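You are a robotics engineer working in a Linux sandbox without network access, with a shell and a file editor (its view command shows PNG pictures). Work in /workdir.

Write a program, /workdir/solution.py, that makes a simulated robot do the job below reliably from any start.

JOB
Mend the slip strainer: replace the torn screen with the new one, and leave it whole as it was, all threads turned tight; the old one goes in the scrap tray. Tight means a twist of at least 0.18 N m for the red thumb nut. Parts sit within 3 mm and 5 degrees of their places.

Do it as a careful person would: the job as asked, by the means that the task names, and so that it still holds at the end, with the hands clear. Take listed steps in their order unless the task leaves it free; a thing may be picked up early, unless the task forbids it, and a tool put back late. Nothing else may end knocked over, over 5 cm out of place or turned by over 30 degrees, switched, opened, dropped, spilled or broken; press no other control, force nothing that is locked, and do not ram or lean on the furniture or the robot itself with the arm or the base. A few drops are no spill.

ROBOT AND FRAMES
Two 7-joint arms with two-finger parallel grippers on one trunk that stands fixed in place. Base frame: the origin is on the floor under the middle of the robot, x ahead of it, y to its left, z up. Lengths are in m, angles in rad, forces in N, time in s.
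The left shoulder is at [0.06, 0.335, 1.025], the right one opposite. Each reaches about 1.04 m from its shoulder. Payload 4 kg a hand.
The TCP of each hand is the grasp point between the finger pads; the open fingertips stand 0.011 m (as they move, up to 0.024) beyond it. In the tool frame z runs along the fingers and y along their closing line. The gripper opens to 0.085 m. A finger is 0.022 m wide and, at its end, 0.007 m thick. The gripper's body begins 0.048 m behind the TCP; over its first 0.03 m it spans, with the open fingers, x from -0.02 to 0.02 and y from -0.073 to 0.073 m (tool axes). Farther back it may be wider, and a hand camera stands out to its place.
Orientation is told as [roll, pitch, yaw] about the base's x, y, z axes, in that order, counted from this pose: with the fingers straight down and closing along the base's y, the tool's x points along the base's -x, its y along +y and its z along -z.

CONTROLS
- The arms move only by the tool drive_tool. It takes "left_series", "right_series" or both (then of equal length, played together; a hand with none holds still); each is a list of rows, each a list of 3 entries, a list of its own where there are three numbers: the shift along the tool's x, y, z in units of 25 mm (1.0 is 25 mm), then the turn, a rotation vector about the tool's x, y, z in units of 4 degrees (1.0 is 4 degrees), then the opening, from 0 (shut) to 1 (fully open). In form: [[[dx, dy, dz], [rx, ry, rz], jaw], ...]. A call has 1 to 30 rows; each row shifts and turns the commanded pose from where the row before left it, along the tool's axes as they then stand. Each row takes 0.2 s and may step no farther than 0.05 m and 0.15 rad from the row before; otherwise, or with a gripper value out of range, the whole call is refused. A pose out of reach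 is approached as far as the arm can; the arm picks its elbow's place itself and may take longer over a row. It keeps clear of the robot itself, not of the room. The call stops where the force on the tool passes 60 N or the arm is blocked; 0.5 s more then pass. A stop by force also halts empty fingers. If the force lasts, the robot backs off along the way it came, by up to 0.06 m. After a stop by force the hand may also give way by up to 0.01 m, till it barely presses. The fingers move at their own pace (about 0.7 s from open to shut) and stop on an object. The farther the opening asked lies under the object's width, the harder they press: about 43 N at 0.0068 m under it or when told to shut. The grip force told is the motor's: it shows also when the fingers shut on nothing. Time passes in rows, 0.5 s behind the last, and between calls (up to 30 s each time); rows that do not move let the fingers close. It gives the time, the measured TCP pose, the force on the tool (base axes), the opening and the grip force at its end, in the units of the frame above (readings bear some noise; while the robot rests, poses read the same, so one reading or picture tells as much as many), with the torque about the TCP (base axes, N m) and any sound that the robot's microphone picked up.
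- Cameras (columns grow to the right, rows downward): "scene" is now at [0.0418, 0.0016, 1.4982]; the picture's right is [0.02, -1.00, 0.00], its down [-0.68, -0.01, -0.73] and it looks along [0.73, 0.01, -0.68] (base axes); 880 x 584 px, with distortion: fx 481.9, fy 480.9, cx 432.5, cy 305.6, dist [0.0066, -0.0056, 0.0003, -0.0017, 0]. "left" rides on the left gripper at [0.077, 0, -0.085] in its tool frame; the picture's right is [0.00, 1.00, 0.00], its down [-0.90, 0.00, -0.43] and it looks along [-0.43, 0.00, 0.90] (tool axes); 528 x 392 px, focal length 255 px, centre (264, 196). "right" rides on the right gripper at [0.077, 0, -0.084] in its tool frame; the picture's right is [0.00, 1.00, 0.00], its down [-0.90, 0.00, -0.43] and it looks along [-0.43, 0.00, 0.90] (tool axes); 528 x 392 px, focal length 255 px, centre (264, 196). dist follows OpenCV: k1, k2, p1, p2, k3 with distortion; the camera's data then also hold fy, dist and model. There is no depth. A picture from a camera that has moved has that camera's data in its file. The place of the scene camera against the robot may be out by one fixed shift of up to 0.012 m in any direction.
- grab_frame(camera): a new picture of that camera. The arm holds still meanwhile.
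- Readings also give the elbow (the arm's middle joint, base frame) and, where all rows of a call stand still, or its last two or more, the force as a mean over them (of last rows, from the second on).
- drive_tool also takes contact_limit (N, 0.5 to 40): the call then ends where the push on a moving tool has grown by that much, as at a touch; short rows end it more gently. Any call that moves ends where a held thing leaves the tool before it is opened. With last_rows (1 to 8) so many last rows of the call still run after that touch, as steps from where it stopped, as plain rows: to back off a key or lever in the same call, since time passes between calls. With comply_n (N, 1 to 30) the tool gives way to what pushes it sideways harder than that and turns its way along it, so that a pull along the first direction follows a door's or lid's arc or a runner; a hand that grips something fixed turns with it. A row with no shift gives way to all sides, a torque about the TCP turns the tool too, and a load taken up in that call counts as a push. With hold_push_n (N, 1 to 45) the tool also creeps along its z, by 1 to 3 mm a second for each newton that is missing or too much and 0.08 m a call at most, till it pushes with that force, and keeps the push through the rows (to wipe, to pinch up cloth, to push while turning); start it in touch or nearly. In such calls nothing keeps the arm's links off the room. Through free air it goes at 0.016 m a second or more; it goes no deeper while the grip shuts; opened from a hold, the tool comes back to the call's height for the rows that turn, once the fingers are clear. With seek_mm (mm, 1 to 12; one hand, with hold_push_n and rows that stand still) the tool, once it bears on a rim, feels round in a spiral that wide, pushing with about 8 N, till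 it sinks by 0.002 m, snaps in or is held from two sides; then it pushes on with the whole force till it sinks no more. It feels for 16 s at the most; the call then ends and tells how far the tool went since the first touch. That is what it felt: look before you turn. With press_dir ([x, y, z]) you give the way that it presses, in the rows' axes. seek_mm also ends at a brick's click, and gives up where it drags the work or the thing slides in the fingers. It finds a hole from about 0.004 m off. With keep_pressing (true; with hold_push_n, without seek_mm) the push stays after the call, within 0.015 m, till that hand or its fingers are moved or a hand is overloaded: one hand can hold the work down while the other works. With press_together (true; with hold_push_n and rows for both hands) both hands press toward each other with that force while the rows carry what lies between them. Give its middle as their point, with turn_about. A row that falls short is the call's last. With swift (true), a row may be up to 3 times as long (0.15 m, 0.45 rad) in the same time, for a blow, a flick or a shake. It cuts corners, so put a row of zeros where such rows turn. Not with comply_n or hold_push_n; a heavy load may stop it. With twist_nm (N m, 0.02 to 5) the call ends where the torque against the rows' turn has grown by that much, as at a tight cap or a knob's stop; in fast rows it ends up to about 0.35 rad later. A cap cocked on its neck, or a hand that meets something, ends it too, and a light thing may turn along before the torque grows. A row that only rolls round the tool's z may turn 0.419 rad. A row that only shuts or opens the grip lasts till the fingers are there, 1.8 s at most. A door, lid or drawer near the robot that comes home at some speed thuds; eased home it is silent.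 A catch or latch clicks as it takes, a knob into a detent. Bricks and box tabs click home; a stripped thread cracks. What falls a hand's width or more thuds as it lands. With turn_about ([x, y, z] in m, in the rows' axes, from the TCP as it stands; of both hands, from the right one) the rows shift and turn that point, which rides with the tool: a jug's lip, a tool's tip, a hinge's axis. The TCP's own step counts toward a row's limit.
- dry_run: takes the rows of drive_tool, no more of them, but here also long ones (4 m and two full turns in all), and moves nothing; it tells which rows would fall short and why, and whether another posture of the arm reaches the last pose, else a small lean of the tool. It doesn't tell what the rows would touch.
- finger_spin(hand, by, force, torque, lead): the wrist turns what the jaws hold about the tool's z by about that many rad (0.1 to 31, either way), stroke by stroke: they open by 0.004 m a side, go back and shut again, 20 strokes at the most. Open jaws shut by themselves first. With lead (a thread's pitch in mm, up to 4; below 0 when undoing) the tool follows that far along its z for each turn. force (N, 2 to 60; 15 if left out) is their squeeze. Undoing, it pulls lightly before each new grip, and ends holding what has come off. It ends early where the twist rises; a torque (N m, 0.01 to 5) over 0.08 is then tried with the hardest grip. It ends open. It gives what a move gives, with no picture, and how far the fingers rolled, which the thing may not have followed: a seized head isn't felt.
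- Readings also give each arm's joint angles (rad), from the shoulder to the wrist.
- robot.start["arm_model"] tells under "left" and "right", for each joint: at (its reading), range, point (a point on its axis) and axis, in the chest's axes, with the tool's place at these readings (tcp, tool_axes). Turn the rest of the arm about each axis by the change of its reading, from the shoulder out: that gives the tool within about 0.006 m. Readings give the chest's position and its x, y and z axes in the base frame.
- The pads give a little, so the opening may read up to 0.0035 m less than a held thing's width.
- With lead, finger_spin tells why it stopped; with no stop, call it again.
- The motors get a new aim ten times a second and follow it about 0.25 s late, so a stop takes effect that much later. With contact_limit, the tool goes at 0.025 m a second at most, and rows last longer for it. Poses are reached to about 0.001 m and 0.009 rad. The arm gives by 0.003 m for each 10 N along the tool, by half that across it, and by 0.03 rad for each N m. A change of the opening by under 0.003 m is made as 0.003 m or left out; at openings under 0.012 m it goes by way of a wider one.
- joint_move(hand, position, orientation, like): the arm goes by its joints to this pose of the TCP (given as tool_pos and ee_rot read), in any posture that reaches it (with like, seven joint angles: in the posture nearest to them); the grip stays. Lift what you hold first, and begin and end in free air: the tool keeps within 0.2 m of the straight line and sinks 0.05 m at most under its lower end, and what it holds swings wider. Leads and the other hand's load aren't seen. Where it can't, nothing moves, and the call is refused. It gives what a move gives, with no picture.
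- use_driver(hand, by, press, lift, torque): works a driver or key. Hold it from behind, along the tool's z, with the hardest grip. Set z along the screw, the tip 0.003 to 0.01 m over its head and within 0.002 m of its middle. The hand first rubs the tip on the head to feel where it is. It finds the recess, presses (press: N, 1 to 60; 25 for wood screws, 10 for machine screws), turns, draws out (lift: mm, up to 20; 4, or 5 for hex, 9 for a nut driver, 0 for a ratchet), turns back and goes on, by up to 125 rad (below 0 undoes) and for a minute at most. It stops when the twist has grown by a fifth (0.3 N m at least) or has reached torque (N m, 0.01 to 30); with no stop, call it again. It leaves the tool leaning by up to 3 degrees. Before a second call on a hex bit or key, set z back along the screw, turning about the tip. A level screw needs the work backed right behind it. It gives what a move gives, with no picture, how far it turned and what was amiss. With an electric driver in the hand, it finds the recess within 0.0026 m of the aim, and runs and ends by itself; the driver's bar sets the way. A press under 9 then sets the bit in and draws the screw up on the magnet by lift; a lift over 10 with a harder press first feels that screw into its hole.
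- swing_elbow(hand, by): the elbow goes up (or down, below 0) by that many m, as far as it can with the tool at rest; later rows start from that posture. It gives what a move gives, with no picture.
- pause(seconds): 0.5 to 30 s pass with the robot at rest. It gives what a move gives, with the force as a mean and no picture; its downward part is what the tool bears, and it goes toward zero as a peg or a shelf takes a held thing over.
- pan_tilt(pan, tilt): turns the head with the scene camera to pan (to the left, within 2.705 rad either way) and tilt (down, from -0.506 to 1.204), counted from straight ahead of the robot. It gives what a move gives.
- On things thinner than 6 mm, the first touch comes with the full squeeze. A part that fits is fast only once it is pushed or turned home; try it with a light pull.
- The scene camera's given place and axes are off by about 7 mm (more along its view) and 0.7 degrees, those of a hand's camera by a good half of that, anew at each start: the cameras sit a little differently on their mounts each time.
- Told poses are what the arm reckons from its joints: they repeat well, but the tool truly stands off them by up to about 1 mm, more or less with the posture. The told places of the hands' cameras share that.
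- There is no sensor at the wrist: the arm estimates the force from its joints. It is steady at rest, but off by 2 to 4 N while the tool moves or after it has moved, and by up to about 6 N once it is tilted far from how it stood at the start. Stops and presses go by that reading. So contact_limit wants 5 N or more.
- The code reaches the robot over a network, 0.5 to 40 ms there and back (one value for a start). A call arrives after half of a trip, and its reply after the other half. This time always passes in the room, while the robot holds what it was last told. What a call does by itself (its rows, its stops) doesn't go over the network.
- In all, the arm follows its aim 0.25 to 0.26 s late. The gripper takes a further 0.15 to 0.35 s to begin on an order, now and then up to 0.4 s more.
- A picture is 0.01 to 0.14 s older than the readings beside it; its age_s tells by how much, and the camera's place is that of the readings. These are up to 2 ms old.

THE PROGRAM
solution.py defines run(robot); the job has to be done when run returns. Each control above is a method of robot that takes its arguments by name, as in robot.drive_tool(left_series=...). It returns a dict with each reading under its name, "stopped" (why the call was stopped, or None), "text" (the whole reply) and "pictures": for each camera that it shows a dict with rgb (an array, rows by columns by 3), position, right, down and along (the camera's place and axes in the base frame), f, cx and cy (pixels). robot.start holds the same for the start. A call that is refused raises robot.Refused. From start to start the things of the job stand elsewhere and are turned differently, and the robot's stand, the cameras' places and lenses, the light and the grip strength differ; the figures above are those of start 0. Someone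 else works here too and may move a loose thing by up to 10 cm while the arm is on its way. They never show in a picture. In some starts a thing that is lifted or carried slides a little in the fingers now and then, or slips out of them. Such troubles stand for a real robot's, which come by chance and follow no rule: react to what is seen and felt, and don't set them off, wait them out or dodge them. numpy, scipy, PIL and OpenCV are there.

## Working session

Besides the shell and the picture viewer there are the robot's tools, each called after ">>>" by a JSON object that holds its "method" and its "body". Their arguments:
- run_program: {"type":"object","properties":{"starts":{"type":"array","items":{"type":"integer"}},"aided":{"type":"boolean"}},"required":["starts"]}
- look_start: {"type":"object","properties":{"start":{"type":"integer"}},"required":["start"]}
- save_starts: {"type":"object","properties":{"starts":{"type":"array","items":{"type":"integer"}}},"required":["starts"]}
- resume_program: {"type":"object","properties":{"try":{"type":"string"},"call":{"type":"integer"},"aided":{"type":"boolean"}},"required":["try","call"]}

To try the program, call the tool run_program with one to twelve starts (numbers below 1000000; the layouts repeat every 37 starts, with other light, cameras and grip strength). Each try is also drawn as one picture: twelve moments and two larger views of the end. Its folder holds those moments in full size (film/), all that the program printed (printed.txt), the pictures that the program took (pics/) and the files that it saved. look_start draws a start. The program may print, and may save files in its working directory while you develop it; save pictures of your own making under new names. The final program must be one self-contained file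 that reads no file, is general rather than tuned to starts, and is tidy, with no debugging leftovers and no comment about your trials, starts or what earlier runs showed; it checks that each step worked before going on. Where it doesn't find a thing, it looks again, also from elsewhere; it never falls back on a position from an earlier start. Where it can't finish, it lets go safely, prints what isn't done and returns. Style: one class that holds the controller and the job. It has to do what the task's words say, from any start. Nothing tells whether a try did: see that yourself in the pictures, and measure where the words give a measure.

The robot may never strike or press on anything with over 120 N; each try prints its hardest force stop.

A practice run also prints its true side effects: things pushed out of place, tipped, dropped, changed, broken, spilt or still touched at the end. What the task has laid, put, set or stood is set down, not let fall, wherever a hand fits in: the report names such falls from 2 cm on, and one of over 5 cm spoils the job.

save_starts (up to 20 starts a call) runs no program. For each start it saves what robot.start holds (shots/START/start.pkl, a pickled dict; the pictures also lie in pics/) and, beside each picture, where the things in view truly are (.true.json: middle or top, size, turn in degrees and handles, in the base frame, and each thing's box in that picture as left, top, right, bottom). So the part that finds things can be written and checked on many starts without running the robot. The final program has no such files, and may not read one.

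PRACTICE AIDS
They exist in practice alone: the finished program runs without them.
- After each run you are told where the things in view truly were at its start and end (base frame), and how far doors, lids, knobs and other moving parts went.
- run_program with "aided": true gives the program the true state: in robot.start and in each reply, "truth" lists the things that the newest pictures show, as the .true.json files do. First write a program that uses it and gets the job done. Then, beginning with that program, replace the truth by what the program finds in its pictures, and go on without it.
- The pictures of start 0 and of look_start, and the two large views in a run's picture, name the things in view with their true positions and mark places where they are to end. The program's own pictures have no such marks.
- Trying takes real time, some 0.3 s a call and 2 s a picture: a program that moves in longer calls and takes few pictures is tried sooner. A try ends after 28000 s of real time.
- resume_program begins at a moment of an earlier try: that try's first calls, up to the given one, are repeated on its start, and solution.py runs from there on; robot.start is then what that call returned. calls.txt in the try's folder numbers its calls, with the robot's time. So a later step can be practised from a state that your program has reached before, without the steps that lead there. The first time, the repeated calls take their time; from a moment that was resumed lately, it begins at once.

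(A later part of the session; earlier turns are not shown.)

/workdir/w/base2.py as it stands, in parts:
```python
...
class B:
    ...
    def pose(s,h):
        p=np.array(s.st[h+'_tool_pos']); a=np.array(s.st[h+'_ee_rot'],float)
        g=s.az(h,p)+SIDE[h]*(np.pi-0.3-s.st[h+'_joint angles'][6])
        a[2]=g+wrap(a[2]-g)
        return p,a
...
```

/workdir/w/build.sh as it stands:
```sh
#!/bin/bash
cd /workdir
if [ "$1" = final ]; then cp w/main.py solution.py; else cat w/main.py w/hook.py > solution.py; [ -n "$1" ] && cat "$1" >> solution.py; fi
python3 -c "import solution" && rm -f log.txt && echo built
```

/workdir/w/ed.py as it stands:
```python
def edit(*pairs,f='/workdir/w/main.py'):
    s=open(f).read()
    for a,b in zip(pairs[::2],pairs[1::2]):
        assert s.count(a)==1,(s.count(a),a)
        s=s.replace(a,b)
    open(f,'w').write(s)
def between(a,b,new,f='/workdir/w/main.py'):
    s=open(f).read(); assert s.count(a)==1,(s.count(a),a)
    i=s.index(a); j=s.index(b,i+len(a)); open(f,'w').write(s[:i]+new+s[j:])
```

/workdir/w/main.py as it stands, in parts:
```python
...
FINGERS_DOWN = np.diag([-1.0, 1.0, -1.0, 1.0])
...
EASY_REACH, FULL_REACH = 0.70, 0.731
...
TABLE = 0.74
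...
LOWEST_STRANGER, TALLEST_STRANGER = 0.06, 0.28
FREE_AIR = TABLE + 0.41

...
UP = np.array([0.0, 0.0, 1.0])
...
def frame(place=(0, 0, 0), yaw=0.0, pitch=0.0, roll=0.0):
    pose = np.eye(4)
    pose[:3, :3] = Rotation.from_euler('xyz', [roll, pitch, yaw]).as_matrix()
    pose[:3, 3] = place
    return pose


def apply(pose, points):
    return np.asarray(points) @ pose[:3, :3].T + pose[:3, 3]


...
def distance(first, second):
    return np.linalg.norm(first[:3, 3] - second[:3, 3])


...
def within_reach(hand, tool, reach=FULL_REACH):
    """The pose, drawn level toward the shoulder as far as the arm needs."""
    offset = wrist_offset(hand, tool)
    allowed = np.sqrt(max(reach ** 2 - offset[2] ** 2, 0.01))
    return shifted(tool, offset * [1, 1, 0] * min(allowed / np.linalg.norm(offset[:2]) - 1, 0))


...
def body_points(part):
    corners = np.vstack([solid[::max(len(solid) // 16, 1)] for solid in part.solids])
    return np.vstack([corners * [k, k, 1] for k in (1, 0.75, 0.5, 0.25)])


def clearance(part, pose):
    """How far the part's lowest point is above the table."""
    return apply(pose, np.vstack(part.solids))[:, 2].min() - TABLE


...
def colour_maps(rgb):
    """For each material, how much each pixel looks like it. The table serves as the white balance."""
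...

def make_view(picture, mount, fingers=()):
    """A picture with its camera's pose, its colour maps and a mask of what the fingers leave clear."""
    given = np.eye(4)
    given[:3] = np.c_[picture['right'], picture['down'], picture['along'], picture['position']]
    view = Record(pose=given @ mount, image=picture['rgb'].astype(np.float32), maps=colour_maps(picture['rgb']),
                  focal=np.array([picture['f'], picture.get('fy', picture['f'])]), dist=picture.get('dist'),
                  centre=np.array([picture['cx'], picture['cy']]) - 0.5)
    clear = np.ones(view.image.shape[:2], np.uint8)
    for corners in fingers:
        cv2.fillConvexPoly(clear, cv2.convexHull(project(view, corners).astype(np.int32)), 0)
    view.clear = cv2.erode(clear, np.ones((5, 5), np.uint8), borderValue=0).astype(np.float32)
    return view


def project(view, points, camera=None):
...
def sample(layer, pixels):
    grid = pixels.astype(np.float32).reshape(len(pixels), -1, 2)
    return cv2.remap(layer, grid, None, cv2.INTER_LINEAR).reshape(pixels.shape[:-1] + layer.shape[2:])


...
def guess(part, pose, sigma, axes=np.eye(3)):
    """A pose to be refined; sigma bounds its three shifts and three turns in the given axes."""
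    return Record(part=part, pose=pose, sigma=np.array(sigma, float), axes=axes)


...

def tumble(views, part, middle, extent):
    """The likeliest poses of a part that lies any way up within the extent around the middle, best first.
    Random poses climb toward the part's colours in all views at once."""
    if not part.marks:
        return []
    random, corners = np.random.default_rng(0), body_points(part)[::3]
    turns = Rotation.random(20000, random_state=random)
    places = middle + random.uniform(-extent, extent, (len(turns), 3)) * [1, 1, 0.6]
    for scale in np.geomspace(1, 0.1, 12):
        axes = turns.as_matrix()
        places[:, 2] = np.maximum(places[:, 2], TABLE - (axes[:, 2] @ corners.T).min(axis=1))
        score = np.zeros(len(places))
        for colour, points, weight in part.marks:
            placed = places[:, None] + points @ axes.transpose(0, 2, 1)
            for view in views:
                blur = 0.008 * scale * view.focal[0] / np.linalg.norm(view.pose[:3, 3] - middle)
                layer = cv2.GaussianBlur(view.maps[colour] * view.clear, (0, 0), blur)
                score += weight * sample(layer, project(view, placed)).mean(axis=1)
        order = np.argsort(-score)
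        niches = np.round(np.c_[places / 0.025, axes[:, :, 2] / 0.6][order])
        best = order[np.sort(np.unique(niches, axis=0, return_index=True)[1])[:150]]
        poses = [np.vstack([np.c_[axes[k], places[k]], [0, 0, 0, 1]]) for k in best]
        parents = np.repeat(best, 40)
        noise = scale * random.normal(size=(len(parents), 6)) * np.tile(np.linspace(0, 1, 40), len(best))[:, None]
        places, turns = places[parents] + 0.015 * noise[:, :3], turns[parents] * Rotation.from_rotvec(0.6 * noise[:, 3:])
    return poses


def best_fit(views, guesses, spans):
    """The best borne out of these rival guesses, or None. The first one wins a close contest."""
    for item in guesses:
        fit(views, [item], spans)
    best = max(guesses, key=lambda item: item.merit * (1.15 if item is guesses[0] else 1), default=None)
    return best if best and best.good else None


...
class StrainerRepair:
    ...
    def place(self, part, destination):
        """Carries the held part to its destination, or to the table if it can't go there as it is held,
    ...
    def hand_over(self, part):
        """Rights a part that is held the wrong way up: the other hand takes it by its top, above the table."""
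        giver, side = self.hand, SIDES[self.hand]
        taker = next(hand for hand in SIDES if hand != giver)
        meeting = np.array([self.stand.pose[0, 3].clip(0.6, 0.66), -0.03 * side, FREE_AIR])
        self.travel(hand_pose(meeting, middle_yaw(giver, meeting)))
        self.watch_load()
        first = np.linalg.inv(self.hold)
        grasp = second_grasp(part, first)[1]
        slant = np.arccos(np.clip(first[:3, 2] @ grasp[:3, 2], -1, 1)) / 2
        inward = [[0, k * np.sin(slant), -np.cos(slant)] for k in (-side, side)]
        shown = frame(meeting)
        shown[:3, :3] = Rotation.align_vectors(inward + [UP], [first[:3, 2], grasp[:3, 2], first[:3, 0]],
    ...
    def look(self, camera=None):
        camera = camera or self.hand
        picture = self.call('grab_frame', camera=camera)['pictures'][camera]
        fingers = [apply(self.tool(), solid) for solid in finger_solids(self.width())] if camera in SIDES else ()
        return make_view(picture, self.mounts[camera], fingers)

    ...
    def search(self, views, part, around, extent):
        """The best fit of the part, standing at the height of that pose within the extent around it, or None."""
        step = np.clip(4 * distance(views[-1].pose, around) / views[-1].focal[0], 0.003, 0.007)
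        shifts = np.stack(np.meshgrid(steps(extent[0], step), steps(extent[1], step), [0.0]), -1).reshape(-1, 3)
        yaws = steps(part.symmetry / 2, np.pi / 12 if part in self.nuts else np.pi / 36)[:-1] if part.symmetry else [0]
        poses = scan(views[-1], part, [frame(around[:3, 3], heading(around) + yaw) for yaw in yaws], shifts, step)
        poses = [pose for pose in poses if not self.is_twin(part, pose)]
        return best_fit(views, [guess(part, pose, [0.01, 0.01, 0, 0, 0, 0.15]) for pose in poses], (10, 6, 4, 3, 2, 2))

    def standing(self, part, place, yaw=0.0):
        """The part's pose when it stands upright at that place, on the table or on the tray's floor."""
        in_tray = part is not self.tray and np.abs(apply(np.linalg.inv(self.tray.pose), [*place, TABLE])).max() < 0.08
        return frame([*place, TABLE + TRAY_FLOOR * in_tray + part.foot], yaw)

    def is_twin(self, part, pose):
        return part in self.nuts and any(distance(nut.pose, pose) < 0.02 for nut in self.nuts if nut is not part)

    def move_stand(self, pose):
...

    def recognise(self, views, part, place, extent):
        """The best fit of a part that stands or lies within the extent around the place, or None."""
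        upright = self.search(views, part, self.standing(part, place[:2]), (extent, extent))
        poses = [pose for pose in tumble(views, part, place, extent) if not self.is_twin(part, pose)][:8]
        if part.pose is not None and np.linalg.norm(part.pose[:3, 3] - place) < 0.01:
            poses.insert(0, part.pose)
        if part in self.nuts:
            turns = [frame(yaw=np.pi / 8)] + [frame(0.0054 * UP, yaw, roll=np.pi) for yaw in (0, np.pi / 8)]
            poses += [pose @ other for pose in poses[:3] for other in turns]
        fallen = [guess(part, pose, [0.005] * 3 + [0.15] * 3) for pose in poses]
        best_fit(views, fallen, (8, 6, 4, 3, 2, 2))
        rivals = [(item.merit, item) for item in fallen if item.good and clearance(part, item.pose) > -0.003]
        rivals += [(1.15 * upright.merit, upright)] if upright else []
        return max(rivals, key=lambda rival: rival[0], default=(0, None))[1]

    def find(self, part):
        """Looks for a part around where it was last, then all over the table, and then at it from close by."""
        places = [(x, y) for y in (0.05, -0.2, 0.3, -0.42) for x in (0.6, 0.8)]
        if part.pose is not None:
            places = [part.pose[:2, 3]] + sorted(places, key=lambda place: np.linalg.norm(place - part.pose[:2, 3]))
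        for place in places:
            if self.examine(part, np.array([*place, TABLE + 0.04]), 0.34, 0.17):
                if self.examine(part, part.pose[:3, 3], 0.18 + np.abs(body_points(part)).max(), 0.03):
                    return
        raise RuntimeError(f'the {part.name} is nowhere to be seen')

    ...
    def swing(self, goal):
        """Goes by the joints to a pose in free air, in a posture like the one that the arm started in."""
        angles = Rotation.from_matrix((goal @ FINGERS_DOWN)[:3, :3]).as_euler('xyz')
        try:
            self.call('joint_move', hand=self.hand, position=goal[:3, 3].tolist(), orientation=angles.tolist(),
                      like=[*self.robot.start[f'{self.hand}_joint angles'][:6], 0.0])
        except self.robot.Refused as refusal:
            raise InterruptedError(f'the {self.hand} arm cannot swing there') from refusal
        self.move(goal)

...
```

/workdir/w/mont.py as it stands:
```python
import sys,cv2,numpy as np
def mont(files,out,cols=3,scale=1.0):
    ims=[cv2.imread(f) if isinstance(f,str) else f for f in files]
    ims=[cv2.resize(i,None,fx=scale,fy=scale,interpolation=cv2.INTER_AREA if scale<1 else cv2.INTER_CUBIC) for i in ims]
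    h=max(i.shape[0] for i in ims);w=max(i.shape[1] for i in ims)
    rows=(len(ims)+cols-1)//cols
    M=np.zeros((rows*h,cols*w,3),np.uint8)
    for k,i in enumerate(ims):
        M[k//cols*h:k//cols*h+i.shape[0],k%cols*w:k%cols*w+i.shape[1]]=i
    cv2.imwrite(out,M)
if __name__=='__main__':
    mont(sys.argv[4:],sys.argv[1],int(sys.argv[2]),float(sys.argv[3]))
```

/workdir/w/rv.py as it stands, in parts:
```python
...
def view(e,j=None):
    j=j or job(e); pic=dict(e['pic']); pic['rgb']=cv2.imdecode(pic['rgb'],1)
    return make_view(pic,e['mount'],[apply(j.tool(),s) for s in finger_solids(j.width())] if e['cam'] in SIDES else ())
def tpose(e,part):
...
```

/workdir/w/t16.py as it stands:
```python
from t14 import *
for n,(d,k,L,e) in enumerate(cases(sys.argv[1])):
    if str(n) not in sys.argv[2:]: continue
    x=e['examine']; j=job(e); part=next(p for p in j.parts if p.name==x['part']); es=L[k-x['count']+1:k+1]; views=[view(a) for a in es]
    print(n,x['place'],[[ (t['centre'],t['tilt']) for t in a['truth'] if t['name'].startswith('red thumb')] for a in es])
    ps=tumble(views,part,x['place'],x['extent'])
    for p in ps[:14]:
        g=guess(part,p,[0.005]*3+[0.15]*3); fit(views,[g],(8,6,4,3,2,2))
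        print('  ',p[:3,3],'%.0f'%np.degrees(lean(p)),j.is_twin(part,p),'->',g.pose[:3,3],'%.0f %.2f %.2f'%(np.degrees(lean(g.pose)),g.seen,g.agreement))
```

```bash
cd /workdir/w && cat > e.py <<'EOF'
from ed import *
between("def tumble(views, part, middle, extent):","def best_fit(",'''def tumble(views, part, middle, extent, taken):
    """The likeliest poses of a part that lies any way up within the extent around the middle, best first.
    Random poses climb toward the part's colours in all views at once, except at the places that are taken."""
    random, corners = np.random.default_rng(0), body_points(part)[::3]
    turns = Rotation.random(20000, random_state=random)
    places = middle + random.uniform(-extent, extent, (len(turns), 3)) * [1, 1, 0.6]
    for scale in np.geomspace(1, 0.1, 12):
        axes = turns.as_matrix()
        places[:, 2] = np.maximum(places[:, 2], TABLE - (axes[:, 2] @ corners.T).min(axis=1))
        score = -9.0 * (np.linalg.norm(places[:, None] - np.reshape(taken, (-1, 3)), axis=2) < 0.022).any(axis=1)
        for colour, points, weight in part.marks:
            placed = places[:, None] + points @ axes.transpose(0, 2, 1)
            for view in views:
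                blur = 0.008 * scale * view.focal[0] / np.linalg.norm(view.pose[:3, 3] - middle)
                layer = cv2.GaussianBlur(view.maps[colour] * view.clear, (0, 0), blur)
                score += weight * sample(layer, project(view, placed)).mean(axis=1)
        order = np.argsort(-score)
        niches = np.round(np.c_[places / 0.025, axes[:, :, 2] / 0.6][order])
        best = order[np.sort(np.unique(niches, axis=0, return_index=True)[1])[:1000]]
        crowd = np.tril(np.linalg.norm(places[best, None] - places[best], axis=2) < 0.03).sum(axis=1)
        poses = [np.vstack([np.c_[axes[k], places[k]], [0, 0, 0, 1]]) for k in best[crowd <= 6][:14]]
        parents = np.repeat(best[crowd <= 50][:150], 40)
        noise = scale * random.normal(size=(len(parents), 6)) * (np.arange(len(parents)) % 40 / 39)[:, None]
        places = places[parents] + 0.015 * noise[:, :3]
        turns = turns[parents] * Rotation.from_rotvec(0.6 * noise[:, 3:])
    return poses


''')
between("    def recognise(self, views, part, place, extent):","    def find(self, part):",'''    def recognise(self, views, part, place, extent):
        """The best fit of a part that stands or lies within the extent around the place, or None."""
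        def fitted(poses):
            guesses = [guess(part, pose, [0.005] * 3 + [0.15] * 3) for pose in poses]
            best_fit(views, guesses, (8, 6, 4, 3, 2, 2))
            return sorted(guesses, key=lambda item: -item.merit)

        known = [part.pose] if part.pose is not None and np.linalg.norm(part.pose[:3, 3] - place) < 0.01 else []
        fallen = fitted(known + tumble(views, part, place, extent, self.lookalikes(part))) if part.marks else []
        if part in self.nuts:
            turns = [frame(yaw=np.pi / 8)] + [frame(0.0054 * UP, yaw, roll=np.pi) for yaw in (0, np.pi / 8)]
            fallen += fitted([item.pose @ other for item in fallen[:3] for other in turns])
        rivals = [(item.merit, item) for item in fallen if item.good and clearance(part, item.pose) > -0.003]
        if upright := self.search(views, part, self.standing(part, place[:2]), (extent, extent)):
            rivals.append((1.15 * upright.merit, upright))
        return max(rivals, key=lambda rival: rival[0], default=(0, None))[1]

''')
edit('''    def is_twin(self, part, pose):
        return part in self.nuts and any(distance(nut.pose, pose) < 0.02 for nut in self.nuts if nut is not part)
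''','''    def lookalikes(self, part):
        """The places of the other parts that could be taken for this one."""
        return [nut.pose[:3, 3] for nut in self.nuts if part in self.nuts and nut is not part]
''',
'''        poses = [pose for pose in poses if not self.is_twin(part, pose)]
''','''        poses = [pose for pose in poses
                 if all(np.linalg.norm(pose[:3, 3] - place) > 0.02 for place in self.lookalikes(part))]
''')
EOF
python3 e.py; cd ..; time python3 w/t14.py '01[12]_*' | grep -v none
```

```text
0 011_start1005 16 first  0.17 seen 0.33 agr 0.92 lean 127 | err 6.4 tilt 0 | 0.45 0.69 0.50 0.00 0.03
1 011_start1005 19 first  0.17 seen 0.68 agr 0.99 lean 7 | err 1.6 tilt 0 | 0.74 0.83 0.02 - -
2 011_start1005 22 first  0.03 seen 0.50 agr 0.99 lean 37 | err 1.8 tilt 35 | 0.40 0.58 0.67 - -
3 011_start1005 26 first  0.17 seen 0.40 agr 0.99 lean 44 | err 3.3 tilt 35 | 0.39 0.46 0.31 - -
4 011_start1005 29 first  0.17 seen 0.46 agr 0.94 lean 43 | err 6.6 tilt 0 | 0.65 0.39 0.07 - -
5 011_start1005 32 first  0.03 seen 0.52 agr 0.99 lean 34 | err 1.2 tilt 35 | 0.39 0.62 0.67 - -
6 011_start1005 36 first  0.17 seen 0.41 agr 0.99 lean 41 | err 18.8 tilt 35 | 0.31 0.56 0.37 - -
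7 011_start1005 39 first  0.17 seen 0.38 agr 0.93 lean 45 | err 3.4 tilt 35 | 0.40 0.47 0.12 - -
8 011_start1005 42 first  0.03 seen 0.54 agr 0.99 lean 36 | err 1.1 tilt 35 | 0.43 0.62 0.68 - -
9 011_start1005 46 first  0.17 seen 0.64 agr 0.99 lean 37 | err 1.1 tilt 35 | 0.53 0.75 0.67 - -
10 011_start1005 49 first  0.03 seen 0.55 agr 1.00 lean 35 | err 0.9 tilt 35 | 0.40 0.69 0.67 - -
11 011_start1005 52 first  0.17 seen 0.48 agr 0.99 lean 57 | err 11.2 tilt 35 | 0.42 0.61 0.40 - -
12 011_start1005 55 first  0.03 seen 0.57 agr 1.00 lean 35 | err 0.7 tilt 35 | 0.42 0.72 0.67 - -
13 011_start1005 58 first  0.17 seen 0.69 agr 1.00 lean 11 | err 2.7 tilt 0 | 0.84 0.76 0.04 - -
17 011_start1005 70 first  0.17 seen 0.42 agr 0.98 lean 96 | err 330.5 tilt 0 | 0.33 0.59 0.33 - -
26 011_start1010 24 first  0.17 seen 0.85 agr 1.00 lean 3 | err 1.0 tilt 0 | 0.88 0.98 0.33 - -
38 011_start1012 18 first  0.17 seen 0.88 agr 1.00 lean 0 | err 0.6 tilt 0 | 0.73 0.97 1.00 - -
39 011_start1012 21 first  0.03 seen 0.87 agr 1.00 lean 0 | err 0.3 tilt 0 | 0.78 0.94 0.94 - -
56 011_start1012 93 second 0.17 seen 0.39 agr 0.95 lean 108 | err 618.9 tilt 0 | 0.37 0.57 0.12 - -
60 011_start1012 106 second 0.17 seen 0.36 agr 0.98 lean 104 | err 610.6 tilt 0 | 0.32 0.50 0.19 - -
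65 011_start1012 121 second 0.17 seen 0.36 agr 0.99 lean 100 | err 697.4 tilt 0 | 0.29 0.54 0.21 - -
70 012_start1007 25 first  0.17 seen 0.90 agr 1.00 lean 40 | err 0.9 tilt 40 | 0.99 0.85 0.81 - -
71 012_start1007 28 first  0.03 seen 0.91 agr 1.00 lean 41 | err 1.3 tilt 40 | 0.96 0.82 0.96 - -
72 012_start1007 33 first  0.17 seen 0.74 agr 0.99 lean 94 | err 2.5 tilt 90 | 0.72 1.00 0.50 0.87 0.60
73 012_start1007 36 first  0.17 seen 0.63 agr 1.00 lean 31 | err 2.1 tilt 0 | 0.79 0.65 0.00 - -
74 012_start1007 39 first  0.17 seen 0.77 agr 0.99 lean 92 | err 1.5 tilt 90 | 0.83 0.90 0.63 0.82 0.54
75 012_start1007 42 first  0.03 seen 0.76 agr 1.00 lean 92 | err 0.5 tilt 90 | 0.81 0.96 0.16 0.88 0.47
77 012_start1009 28 first  0.17 seen 0.88 agr 0.99 lean 180 | err 1.0 tilt 180 | 0.90 - - 0.78 0.96
78 012_start1009 31 first  0.03 seen 0.89 agr 1.00 lean 180 | err 1.3 tilt 180 | 0.89 - - 0.82 1.00
real	3m15.323s
user	3m18.311s
sys	0m2.808s
```

```bash
cd /workdir && sed -i "s/x\['extent'\])$/x['extent'],j.lookalikes(part))/; s/,j.is_twin(part,p)//" w/t16.py && python3 w/t16.py '012_*' 3 6
```

```text
3 [0.6  0.05 0.78] [[([0.686, 0.109, 0.876], 0), ([0.699, 0.223, 0.754], 90)], [([0.686, 0.109, 0.876], 0), ([0.699, 0.223, 0.754], 90)], [([0.686, 0.109, 0.876], 0), ([0.699, 0.223, 0.754], 90)]]
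   [0.6942 0.1192 0.8584] 38 -> [0.6913 0.1151 0.8567] 35 0.33 0.86
   [0.695  0.1184 0.8584] 37 -> [0.6913 0.1151 0.8567] 36 0.34 0.86
   [0.6943 0.1193 0.8582] 23 -> [0.6951 0.117  0.8542] 27 0.28 0.86
   [0.6945 0.1195 0.8586] 22 -> [0.6949 0.1178 0.8532] 24 0.29 0.85
   [0.6941 0.118  0.8576] 27 -> [0.6959 0.116  0.8544] 29 0.31 0.87
   [0.6941 0.1178 0.8576] 22 -> [0.6955 0.117  0.8538] 26 0.28 0.85
   [0.684  0.089  0.8007] 25 -> [0.6849 0.0954 0.8002] 26 0.20 0.82
   [0.684  0.0895 0.8017] 28 -> [0.6861 0.0946 0.8016] 30 0.19 0.82
   [0.6847 0.0874 0.7958] 27 -> [0.6898 0.0862 0.7961] 27 0.20 0.77
   [0.6847 0.0886 0.7971] 18 -> [0.6889 0.0938 0.7955] 20 0.19 0.82
   [0.685  0.0875 0.7956] 24 -> [0.6901 0.086  0.7953] 24 0.19 0.76
   [0.6836 0.0902 0.8041] 29 -> [0.6824 0.0958 0.8024] 30 0.19 0.84
   [0.7101 0.0112 0.8602] 70 -> [0.7124 0.01   0.8611] 69 0.10 0.17
   [0.712  0.0123 0.8591] 73 -> [0.7134 0.0109 0.8594] 72 0.10 0.18
6 [ 0.6685 -0.0869  0.78  ] [[([0.659, -0.104, 0.748], 180), ([0.607, -0.003, 0.876], 0)], [([0.659, -0.104, 0.748], 180), ([0.607, -0.003, 0.876], 0)], [([0.659, -0.104, 0.748], 180), ([0.607, -0.003, 0.876], 0)]]
   [0.6137 0.0093 0.8582] 65 -> [0.6112 0.0048 0.8605] 71 0.29 0.77
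   [ 0.7224 -0.156   0.762 ] 164 -> [ 0.7213 -0.1558  0.7619] 165 0.22 0.71
   [ 0.722  -0.1565  0.7588] 18 -> [ 0.722  -0.1574  0.7584] 17 0.39 0.84
   [ 0.7217 -0.1561  0.7632] 161 -> [ 0.721  -0.156   0.7627] 162 0.23 0.72
   [ 0.7222 -0.1568  0.7594] 25 -> [ 0.7213 -0.1572  0.7591] 25 0.38 0.83
   [ 0.7243 -0.1562  0.7564] 25 -> [ 0.723  -0.1563  0.7583] 24 0.35 0.82
   [ 0.7227 -0.1565  0.7619] 160 -> [ 0.7212 -0.1561  0.7622] 161 0.23 0.70
   [0.6137 0.0116 0.8598] 75 -> [0.6126 0.006  0.8594] 76 0.27 0.70
   [0.6124 0.0098 0.8579] 62 -> [0.6137 0.0073 0.8561] 67 0.37 0.81
   [0.614  0.0075 0.8572] 47 -> [0.615  0.0072 0.861 ] 41 0.30 0.82
   [0.6136 0.0125 0.8577] 68 -> [0.6141 0.0088 0.8597] 68 0.35 0.85
   [0.6137 0.0125 0.8593] 74 -> [0.6152 0.0069 0.8595] 69 0.35 0.78
   [0.5925 0.0206 0.8124] 168 -> [0.5936 0.0231 0.8136] 168 0.11 0.62
   [0.5934 0.0209 0.8135] 169 -> [0.5939 0.0233 0.8143] 169 0.13 0.66
```

```bash
cd /workdir/w && cat > e.py <<'EOF'
from ed import *
edit('''def make_view(picture, mount, fingers=()):
    """A picture with its camera's pose, its colour maps and a mask of what the fingers leave clear."""
''','''def make_view(picture, mount):
    """A picture with its camera's pose, its colour maps and a mask of what is clear to see."""
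''',
'''    view = Record(pose=given @ mount, image=picture['rgb'].astype(np.float32), maps=colour_maps(picture['rgb']),
                  focal=np.array([picture['f'], picture.get('fy', picture['f'])]), dist=picture.get('dist'),
                  centre=np.array([picture['cx'], picture['cy']]) - 0.5)
    clear = np.ones(view.image.shape[:2], np.uint8)
    for corners in fingers:
        cv2.fillConvexPoly(clear, cv2.convexHull(project(view, corners).astype(np.int32)), 0)
    view.clear = cv2.erode(clear, np.ones((5, 5), np.uint8), borderValue=0).astype(np.float32)
    return view
''','''    return Record(pose=given @ mount, image=picture['rgb'].astype(np.float32), maps=colour_maps(picture['rgb']),
                  focal=np.array([picture['f'], picture.get('fy', picture['f'])]), dist=picture.get('dist'),
                  centre=np.array([picture['cx'], picture['cy']]) - 0.5, clear=np.float32(1))


def masked(view, solids):
    """The view with its border and these solids blanked out."""
    clear = np.ones(view.image.shape[:2], np.uint8)
    for corners in solids:
        cv2.fillConvexPoly(clear, cv2.convexHull(project(view, corners).astype(np.int32)), 0)
    return Record(**{**vars(view), 'clear': view.clear * cv2.erode(clear, np.ones((5, 5), np.uint8), borderValue=0)})
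''',
"return make_view(picture, self.mounts[camera], fingers)","return masked(make_view(picture, self.mounts[camera]), fingers)",
"def tumble(views, part, middle, extent, taken):","def tumble(views, part, middle, extent):",
" in all views at once, except at the places that are taken."," in all views at once.",
"        score = -9.0 * (np.linalg.norm(places[:, None] - np.reshape(taken, (-1, 3)), axis=2) < 0.022).any(axis=1)\n","        score = np.zeros(len(places))\n",
"parents = np.repeat(best[crowd <= 50][:150], 40)","parents = np.repeat(best[crowd <= 25][:200], 30)",
"(np.arange(len(parents)) % 40 / 39)","(np.arange(len(parents)) % 30 / 29)",
'''    def lookalikes(self, part):
        """The places of the other parts that could be taken for this one."""
        return [nut.pose[:3, 3] for nut in self.nuts if part in self.nuts and nut is not part]
''','''    def without_twin(self, views, part):
        """The views with the other nut blanked out, where a nut is sought."""
        twins = [apply(nut.pose, nut.solids[0]) for nut in self.nuts if part in self.nuts and nut is not part]
        return [masked(view, twins) for view in views]
''',
'''        poses = [pose for pose in poses
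                 if all(np.linalg.norm(pose[:3, 3] - place) > 0.02 for place in self.lookalikes(part))]
''','',
'''        step = np.clip(4 * distance(views[-1].pose, around)''','''        views = self.without_twin(views, part)
        step = np.clip(4 * distance(views[-1].pose, around)''',
"        known = [part.pose] if","        views = self.without_twin(views, part)\n        known = [part.pose] if",
"tumble(views, part, place, extent, self.lookalikes(part))","tumble(views, part, place, extent)")
edit("return make_view(pic,e['mount'],[apply","return masked(make_view(pic,e['mount']),[apply",f='/workdir/w/rv.py')
EOF
python3 e.py; cd ..; time python3 w/t14.py '01[12]_*' | grep -v none
```

```text
0 011_start1005 16 first  0.17 seen 0.42 agr 0.99 lean 43 | err 20.3 tilt 35 | 0.23 0.63 0.44 - -
1 011_start1005 19 first  0.17 seen 0.40 agr 0.96 lean 40 | err 2.4 tilt 35 | 0.42 0.50 0.13 - -
2 011_start1005 22 first  0.03 seen 0.50 agr 0.99 lean 37 | err 1.8 tilt 35 | 0.40 0.58 0.67 - -
3 011_start1005 26 first  0.17 seen 0.40 agr 0.99 lean 47 | err 4.3 tilt 35 | 0.38 0.42 0.42 - -
4 011_start1005 29 first  0.17 seen 0.42 agr 0.97 lean 41 | err 1.8 tilt 35 | 0.43 0.51 0.22 - -
5 011_start1005 32 first  0.03 seen 0.52 agr 0.99 lean 34 | err 1.2 tilt 35 | 0.39 0.62 0.67 - -
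6 011_start1005 36 first  0.17 seen 0.41 agr 0.99 lean 43 | err 3.2 tilt 35 | 0.40 0.48 0.30 - -
7 011_start1005 39 first  0.17 seen 0.37 agr 0.94 lean 45 | err 2.8 tilt 35 | 0.40 0.47 0.12 - -
8 011_start1005 42 first  0.03 seen 0.54 agr 0.99 lean 36 | err 1.1 tilt 35 | 0.43 0.62 0.68 - -
9 011_start1005 46 first  0.17 seen 0.61 agr 0.99 lean 37 | err 1.5 tilt 35 | 0.51 0.71 0.67 - -
10 011_start1005 49 first  0.03 seen 0.55 agr 1.00 lean 35 | err 0.9 tilt 35 | 0.40 0.69 0.67 - -
11 011_start1005 52 first  0.17 seen 0.33 agr 0.96 lean 24 | err 69.7 tilt 35 | 0.16 0.52 0.33 - -
12 011_start1005 55 first  0.03 seen 0.57 agr 1.00 lean 35 | err 0.7 tilt 35 | 0.42 0.72 0.67 - -
38 011_start1012 18 first  0.17 seen 0.88 agr 1.00 lean 0 | err 0.6 tilt 0 | 0.73 0.97 1.00 - -
39 011_start1012 21 first  0.03 seen 0.87 agr 1.00 lean 0 | err 0.3 tilt 0 | 0.78 0.94 0.94 - -
60 011_start1012 106 second 0.17 seen 0.36 agr 0.97 lean 46 | err 616.9 tilt 0 | 0.37 0.47 0.14 - -
65 011_start1012 121 second 0.17 seen 0.35 agr 0.98 lean 104 | err 697.0 tilt 0 | 0.33 0.50 0.17 - -
70 012_start1007 25 first  0.17 seen 0.90 agr 1.00 lean 41 | err 0.8 tilt 40 | 0.98 0.85 0.81 - -
71 012_start1007 28 first  0.03 seen 0.90 agr 1.00 lean 42 | err 1.5 tilt 40 | 0.95 0.82 0.95 - -
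72 012_start1007 33 first  0.17 seen 0.74 agr 0.99 lean 93 | err 2.7 tilt 90 | 0.71 0.95 0.50 0.91 0.59
74 012_start1007 39 first  0.17 seen 0.79 agr 0.99 lean 92 | err 1.5 tilt 90 | 0.84 1.00 0.65 0.82 0.52
75 012_start1007 42 first  0.03 seen 0.74 agr 0.99 lean 92 | err 0.2 tilt 90 | 0.81 0.80 0.18 0.85 0.47
76 012_start1009 25 first  0.17 seen 0.69 agr 0.99 lean 177 | err 1.2 tilt 180 | 0.68 - - 0.50 0.95
77 012_start1009 28 first  0.17 seen 0.89 agr 0.99 lean 180 | err 1.0 tilt 180 | 0.90 - - 0.81 0.97
78 012_start1009 31 first  0.03 seen 0.89 agr 1.00 lean 180 | err 1.3 tilt 180 | 0.89 - - 0.83 0.98
real	3m11.629s
user	3m15.953s
sys	0m2.739s
```

```bash
cd /workdir/w && cat > e.py <<'EOF'
from ed import *
edit("FREE_AIR = TABLE + 0.41","FREE_AIR = TABLE + 0.39",
"meeting = np.array([self.stand.pose[0, 3].clip(0.6, 0.66), -0.03 * side, FREE_AIR])","meeting = np.array([0.59, 0.0, FREE_AIR])",
'''        angles = Rotation.from_matrix((goal @ FINGERS_DOWN)[:3, :3]).as_euler('xyz')
''','''        goal = within_reach(self.hand, goal, EASY_REACH)
        angles = Rotation.from_matrix((goal @ FINGERS_DOWN)[:3, :3]).as_euler('xyz')
''')
EOF
python3 e.py; cd ..; w/build.sh w/exp2.py
```

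```text
built
```

>>> {"method": "run_program", "body": {"starts": [1007,1009,1010,1012], "aided": true}}

```text
start 1007: the program ran to its end; ended at 1176 s after 502 calls; force stops 0; side effects: none; picture: runs/013_start1007/film.png
truly, at the start (base frame, m): strainer stand middle [0.663, 0.028, 0.811], turned -106.0 degrees; new screen middle [0.795, 0.236, 0.76], turned -170.0 degrees; brush bridge middle [0.663, 0.028, 0.853], turned -106.0 degrees; red thumb nut middle [0.686, 0.109, 0.876], turned -106.0 degrees; red thumb nut middle [0.639, -0.054, 0.876], turned -106.0 degrees; torn screen middle [0.663, 0.028, 0.827], turned -106.0 degrees; mend scrap top [0.65, -0.228, 0.744], turned -90.0 degrees; square rod middle [0.605, 0.324, 0.781], turned -90.0 degrees; square rod middle [0.605, 0.36, 0.781], turned -90.0 degrees; square rod middle [0.605, 0.396, 0.781], turned -90.0 degrees; scrap tray middle [0.65, -0.228, 0.754], turned -90.0 degrees; rod block middle [0.605, 0.36, 0.752], turned -90.0 degrees; upturned bud vase middle [0.745, 0.36, 0.799], turned -90.0 degrees; bisque collar middle [0.745, 0.36, 0.755], turned -90.0 degrees
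truly, at the end (base frame, m): strainer stand middle [0.663, 0.028, 0.811], turned -106.0 degrees; new screen middle [0.795, 0.236, 0.76], turned -170.0 degrees; brush bridge middle [0.663, 0.028, 0.853], turned -106.0 degrees; red thumb nut middle [0.686, 0.109, 0.876], turned -106.0 degrees; red thumb nut middle [0.498, 0.301, 0.773], turned 145.0 degrees; torn screen middle [0.663, 0.028, 0.827], turned -106.0 degrees; mend scrap top [0.65, -0.228, 0.744], turned -90.0 degrees; square rod middle [0.605, 0.324, 0.781], turned -90.0 degrees; square rod middle [0.605, 0.36, 0.781], turned -90.0 degrees; upturned bud vase middle [0.745, 0.36, 0.799], turned -90.0 degrees; square rod middle [0.605, 0.396, 0.781], turned -90.0 degrees; rod block middle [0.605, 0.36, 0.752], turned -90.0 degrees; bisque collar middle [0.745, 0.36, 0.755], turned -90.0 degrees
again the right arm cannot swing there
again the first thumb nut is not where it was
again the right arm cannot swing there
again the right hand does not reach its goal
again the right arm cannot swing there
ss
    j.travel(goal)
    ~~~~~~~~^^^^^^
  File "solution.py", line 1418, in travel
    climb(self.tool(), needs[first:last + 1].max())
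    ~~~~~^^^^^^^^^^^^^^^^^^^^^^^^^^^^^^^^^^^^^^^^^^
  File "solution.py", line 1408, in climb
    self.move(at_height(pose, level), pace=0.015)
    ~~~~~~~~~^^^^^^^^^^^^^^^^^^^^^^^^^^^^^^^^^^^^
  File "solution.py", line 1365, in move
    stop = self.drive(rows + [self.rest()] * 2)
  File "solution.py", line 1336, in drive
    raise InterruptedError(f'the {part.name} slipped out of the fingers')
InterruptedError: the first thumb nut slipped out of the fingers

calls 502 time 1176 cpu 89

start 1009: the program ran to its end; ended at 718 s after 265 calls; force stops 0; side effects: mend nut on the floor; picture: runs/013_start1009/film.png
truly, at the start (base frame, m): strainer stand middle [0.588, 0.079, 0.811], turned -77.0 degrees; new screen middle [0.756, 0.213, 0.76], turned 90.0 degrees; brush bridge middle [0.588, 0.079, 0.853], turned -77.0 degrees; red thumb nut middle [0.569, 0.162, 0.876], turned -77.0 degrees; red thumb nut middle [0.607, -0.003, 0.876], turned -77.0 degrees; torn screen middle [0.588, 0.079, 0.827], turned -77.0 degrees; mend scrap top [0.65, -0.228, 0.744], turned -90.0 degrees; square rod middle [0.605, 0.324, 0.781], turned -90.0 degrees; square rod middle [0.605, 0.36, 0.781], turned -90.0 degrees; square rod middle [0.605, 0.396, 0.781], turned -90.0 degrees; rod block middle [0.605, 0.36, 0.752], turned -90.0 degrees; upturned bud vase middle [0.745, 0.36, 0.799], turned -90.0 degrees; bisque collar middle [0.745, 0.36, 0.755], turned -90.0 degrees
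truly, at the end (base frame, m): strainer stand middle [0.588, 0.079, 0.811], turned -77.0 degrees; new screen middle [0.756, 0.213, 0.76], turned 90.0 degrees; brush bridge middle [0.588, 0.079, 0.853], turned -77.0 degrees; red thumb nut middle [0.607, -0.003, 0.876], turned -77.0 degrees; torn screen middle [0.588, 0.079, 0.827], turned -77.0 degrees; mend scrap top [0.65, -0.228, 0.744], turned -90.0 degrees; upturned bud vase middle [0.745, 0.36, 0.799], turned -90.0 degrees; bisque collar middle [0.745, 0.36, 0.755], turned -90.0 degrees; square rod middle [0.605, 0.324, 0.781], turned -90.0 degrees; square rod middle [0.605, 0.36, 0.781], turned -90.0 degrees; square rod middle [0.605, 0.396, 0.781], turned -90.0 degrees; rod block middle [0.605, 0.36, 0.752], turned -90.0 degrees; chuck plate middle [0.72, 0.555, 0.753], turned -90.0 degrees; leaflet middle [0.975, 0.555, 0.873], turned -90.0 degrees
again the right arm cannot swing there
again the right arm cannot swing there
Traceback (most recent call last):
  File "solution.py", line 1585, in run
    (globals().get('experiment') or StrainerRepair.run)(job)
    ~~~~~~~~~~~~~~~~~~~~~~~~~~~~~~~~~~~~~~~~~~~~~~~~~~~^^^^^
  File "solution.py", line 1644, in experiment
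    tidy(j, nut)
    ~~~~^^^^^^^^
  File "solution.py", line 1615, in tidy
    j.find(part)
    ~~~~~~^^^^^^
  File "solution.py", line 1513, in outer
    r = inner(self, *a, **k)
  File "solution.py", line 1284, in find
    raise RuntimeError(f'the {part.name} is nowhere to be seen')
RuntimeError: the first thumb nut is nowhere to be seen

calls 265 time 718 cpu 64

start 1010: the program ran to its end; ended at 598 s after 191 calls; force stops 0; side effects: none; picture: runs/013_start1010/film.png
truly, at the start (base frame, m): strainer stand middle [0.639, 0.092, 0.811], turned -100.0 degrees; new screen middle [0.827, 0.124, 0.76], turned 99.0 degrees; brush bridge middle [0.639, 0.092, 0.853], turned -100.0 degrees; red thumb nut middle [0.653, 0.175, 0.876], turned -100.0 degrees; red thumb nut middle [0.625, 0.008, 0.876], turned -100.0 degrees; torn screen middle [0.639, 0.092, 0.827], turned -100.0 degrees; mend scrap top [0.7, -0.178, 0.744], turned -90.0 degrees; scrap tray middle [0.7, -0.178, 0.754], turned -90.0 degrees
truly, at the end (base frame, m): strainer stand middle [0.64, 0.086, 0.811], turned -100.0 degrees; new screen middle [0.827, 0.124, 0.76], turned 99.0 degrees; brush bridge middle [0.64, 0.085, 0.853], turned -100.0 degrees; red thumb nut middle [0.655, 0.169, 0.876], turned -100.0 degrees; red thumb nut middle [0.622, 0.108, 0.819], turned -145.0 degrees; torn screen middle [0.64, 0.086, 0.827], turned -100.0 degrees; mend scrap top [0.7, -0.178, 0.744], turned -90.0 degrees; square rod middle [0.655, 0.374, 0.781], turned -90.0 degrees; square rod middle [0.655, 0.41, 0.781], turned -90.0 degrees; rod block middle [0.655, 0.41, 0.752], turned -90.0 degrees; upturned bud vase middle [0.795, 0.41, 0.799], turned -90.0 degrees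; square rod middle [0.655, 0.446, 0.781], turned -90.0 degrees; scrap tray middle [0.7, -0.178, 0.754], turned -90.0 degrees; bisque collar middle [0.795, 0.41, 0.755], turned -90.0 degrees; leaflet middle [1.03, 0.017, 0.873], turned -91.0 degrees
again the first thumb nut is not where it was
again the left hand does not reach its goal
again the first thumb nut is not where it was
again the first thumb nut is not where it was
again the first thumb nut is not where it was
Traceback (most recent call last):
  File "solution.py", line 1585, in run
    (globals().get('experiment') or StrainerRepair.run)(job)
    ~~~~~~~~~~~~~~~~~~~~~~~~~~~~~~~~~~~~~~~~~~~~~~~~~~~^^^^^
  File "solution.py", line 1644, in experiment
    tidy(j, nut)
    ~~~~^^^^^^^^
  File "solution.py", line 1623, in tidy
    raise RuntimeError('not tidied')
RuntimeError: not tidied

calls 191 time 598 cpu 60

start 1012: the program ran to its end; ended at 796 s after 306 calls; force stops 0; side effects: none; picture: runs/013_start1012/film.png
truly, at the start (base frame, m): strainer stand middle [0.628, 0.108, 0.811], turned -89.0 degrees; new screen middle [0.796, 0.06, 0.76], turned -178.0 degrees; brush bridge middle [0.628, 0.108, 0.853], turned -89.0 degrees; red thumb nut middle [0.626, 0.193, 0.876], turned -89.0 degrees; red thumb nut middle [0.629, 0.023, 0.876], turned -89.0 degrees; torn screen middle [0.628, 0.108, 0.827], turned -89.0 degrees; mend scrap top [0.622, -0.18, 0.744], turned -46.0 degrees; square rod middle [0.605, 0.274, 0.781], turned -90.0 degrees; square rod middle [0.605, 0.31, 0.781], turned -90.0 degrees; scrap tray middle [0.622, -0.18, 0.754], turned -46.0 degrees; square rod middle [0.605, 0.346, 0.781], turned -90.0 degrees; rod block middle [0.605, 0.31, 0.752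], turned -90.0 degrees; upturned bud vase middle [0.745, 0.31, 0.799], turned -90.0 degrees
truly, at the end (base frame, m): strainer stand middle [0.628, 0.108, 0.811], turned -89.0 degrees; new screen middle [0.796, 0.06, 0.76], turned -178.0 degrees; brush bridge middle [0.627, 0.108, 0.853], turned -89.0 degrees; red thumb nut middle [0.704, 0.274, 0.754], turned -92.0 degrees; red thumb nut middle [0.629, 0.023, 0.876], turned -89.0 degrees; torn screen middle [0.628, 0.108, 0.827], turned -89.0 degrees; mend scrap top [0.622, -0.18, 0.744], turned -46.0 degrees; upturned bud vase middle [0.745, 0.31, 0.799], turned -91.0 degrees; bisque collar middle [0.745, 0.31, 0.755], turned -90.0 degrees; square rod middle [0.603, 0.271, 0.781], turned -92.0 degrees; square rod middle [0.603, 0.306, 0.781], turned -93.0 degrees; rod block middle [0.603, 0.307, 0.752], turned -92.0 degrees; square rod middle [0.605, 0.343, 0.781], turned -92.0 degrees; chuck plate middle [0.72, 0.505, 0.753], turned -90.0 degrees; leaflet middle [0.975, 0.505, 0.873], turned -90.0 degrees
again the left hand met something on its way down
again the left hand met something on its way down
again the left hand met something on its way down
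again the left hand met something on its way down
again the first thumb nut is not where it was
Traceback (most recent call last):
  File "solution.py", line 1585, in run
    (globals().get('experiment') or StrainerRepair.run)(job)
    ~~~~~~~~~~~~~~~~~~~~~~~~~~~~~~~~~~~~~~~~~~~~~~~~~~~^^^^^
  File "solution.py", line 1644, in experiment
    tidy(j, nut)
    ~~~~^^^^^^^^
  File "solution.py", line 1623, in tidy
    raise RuntimeError('not tidied')
RuntimeError: not tidied

calls 306 time 796 cpu 70
```

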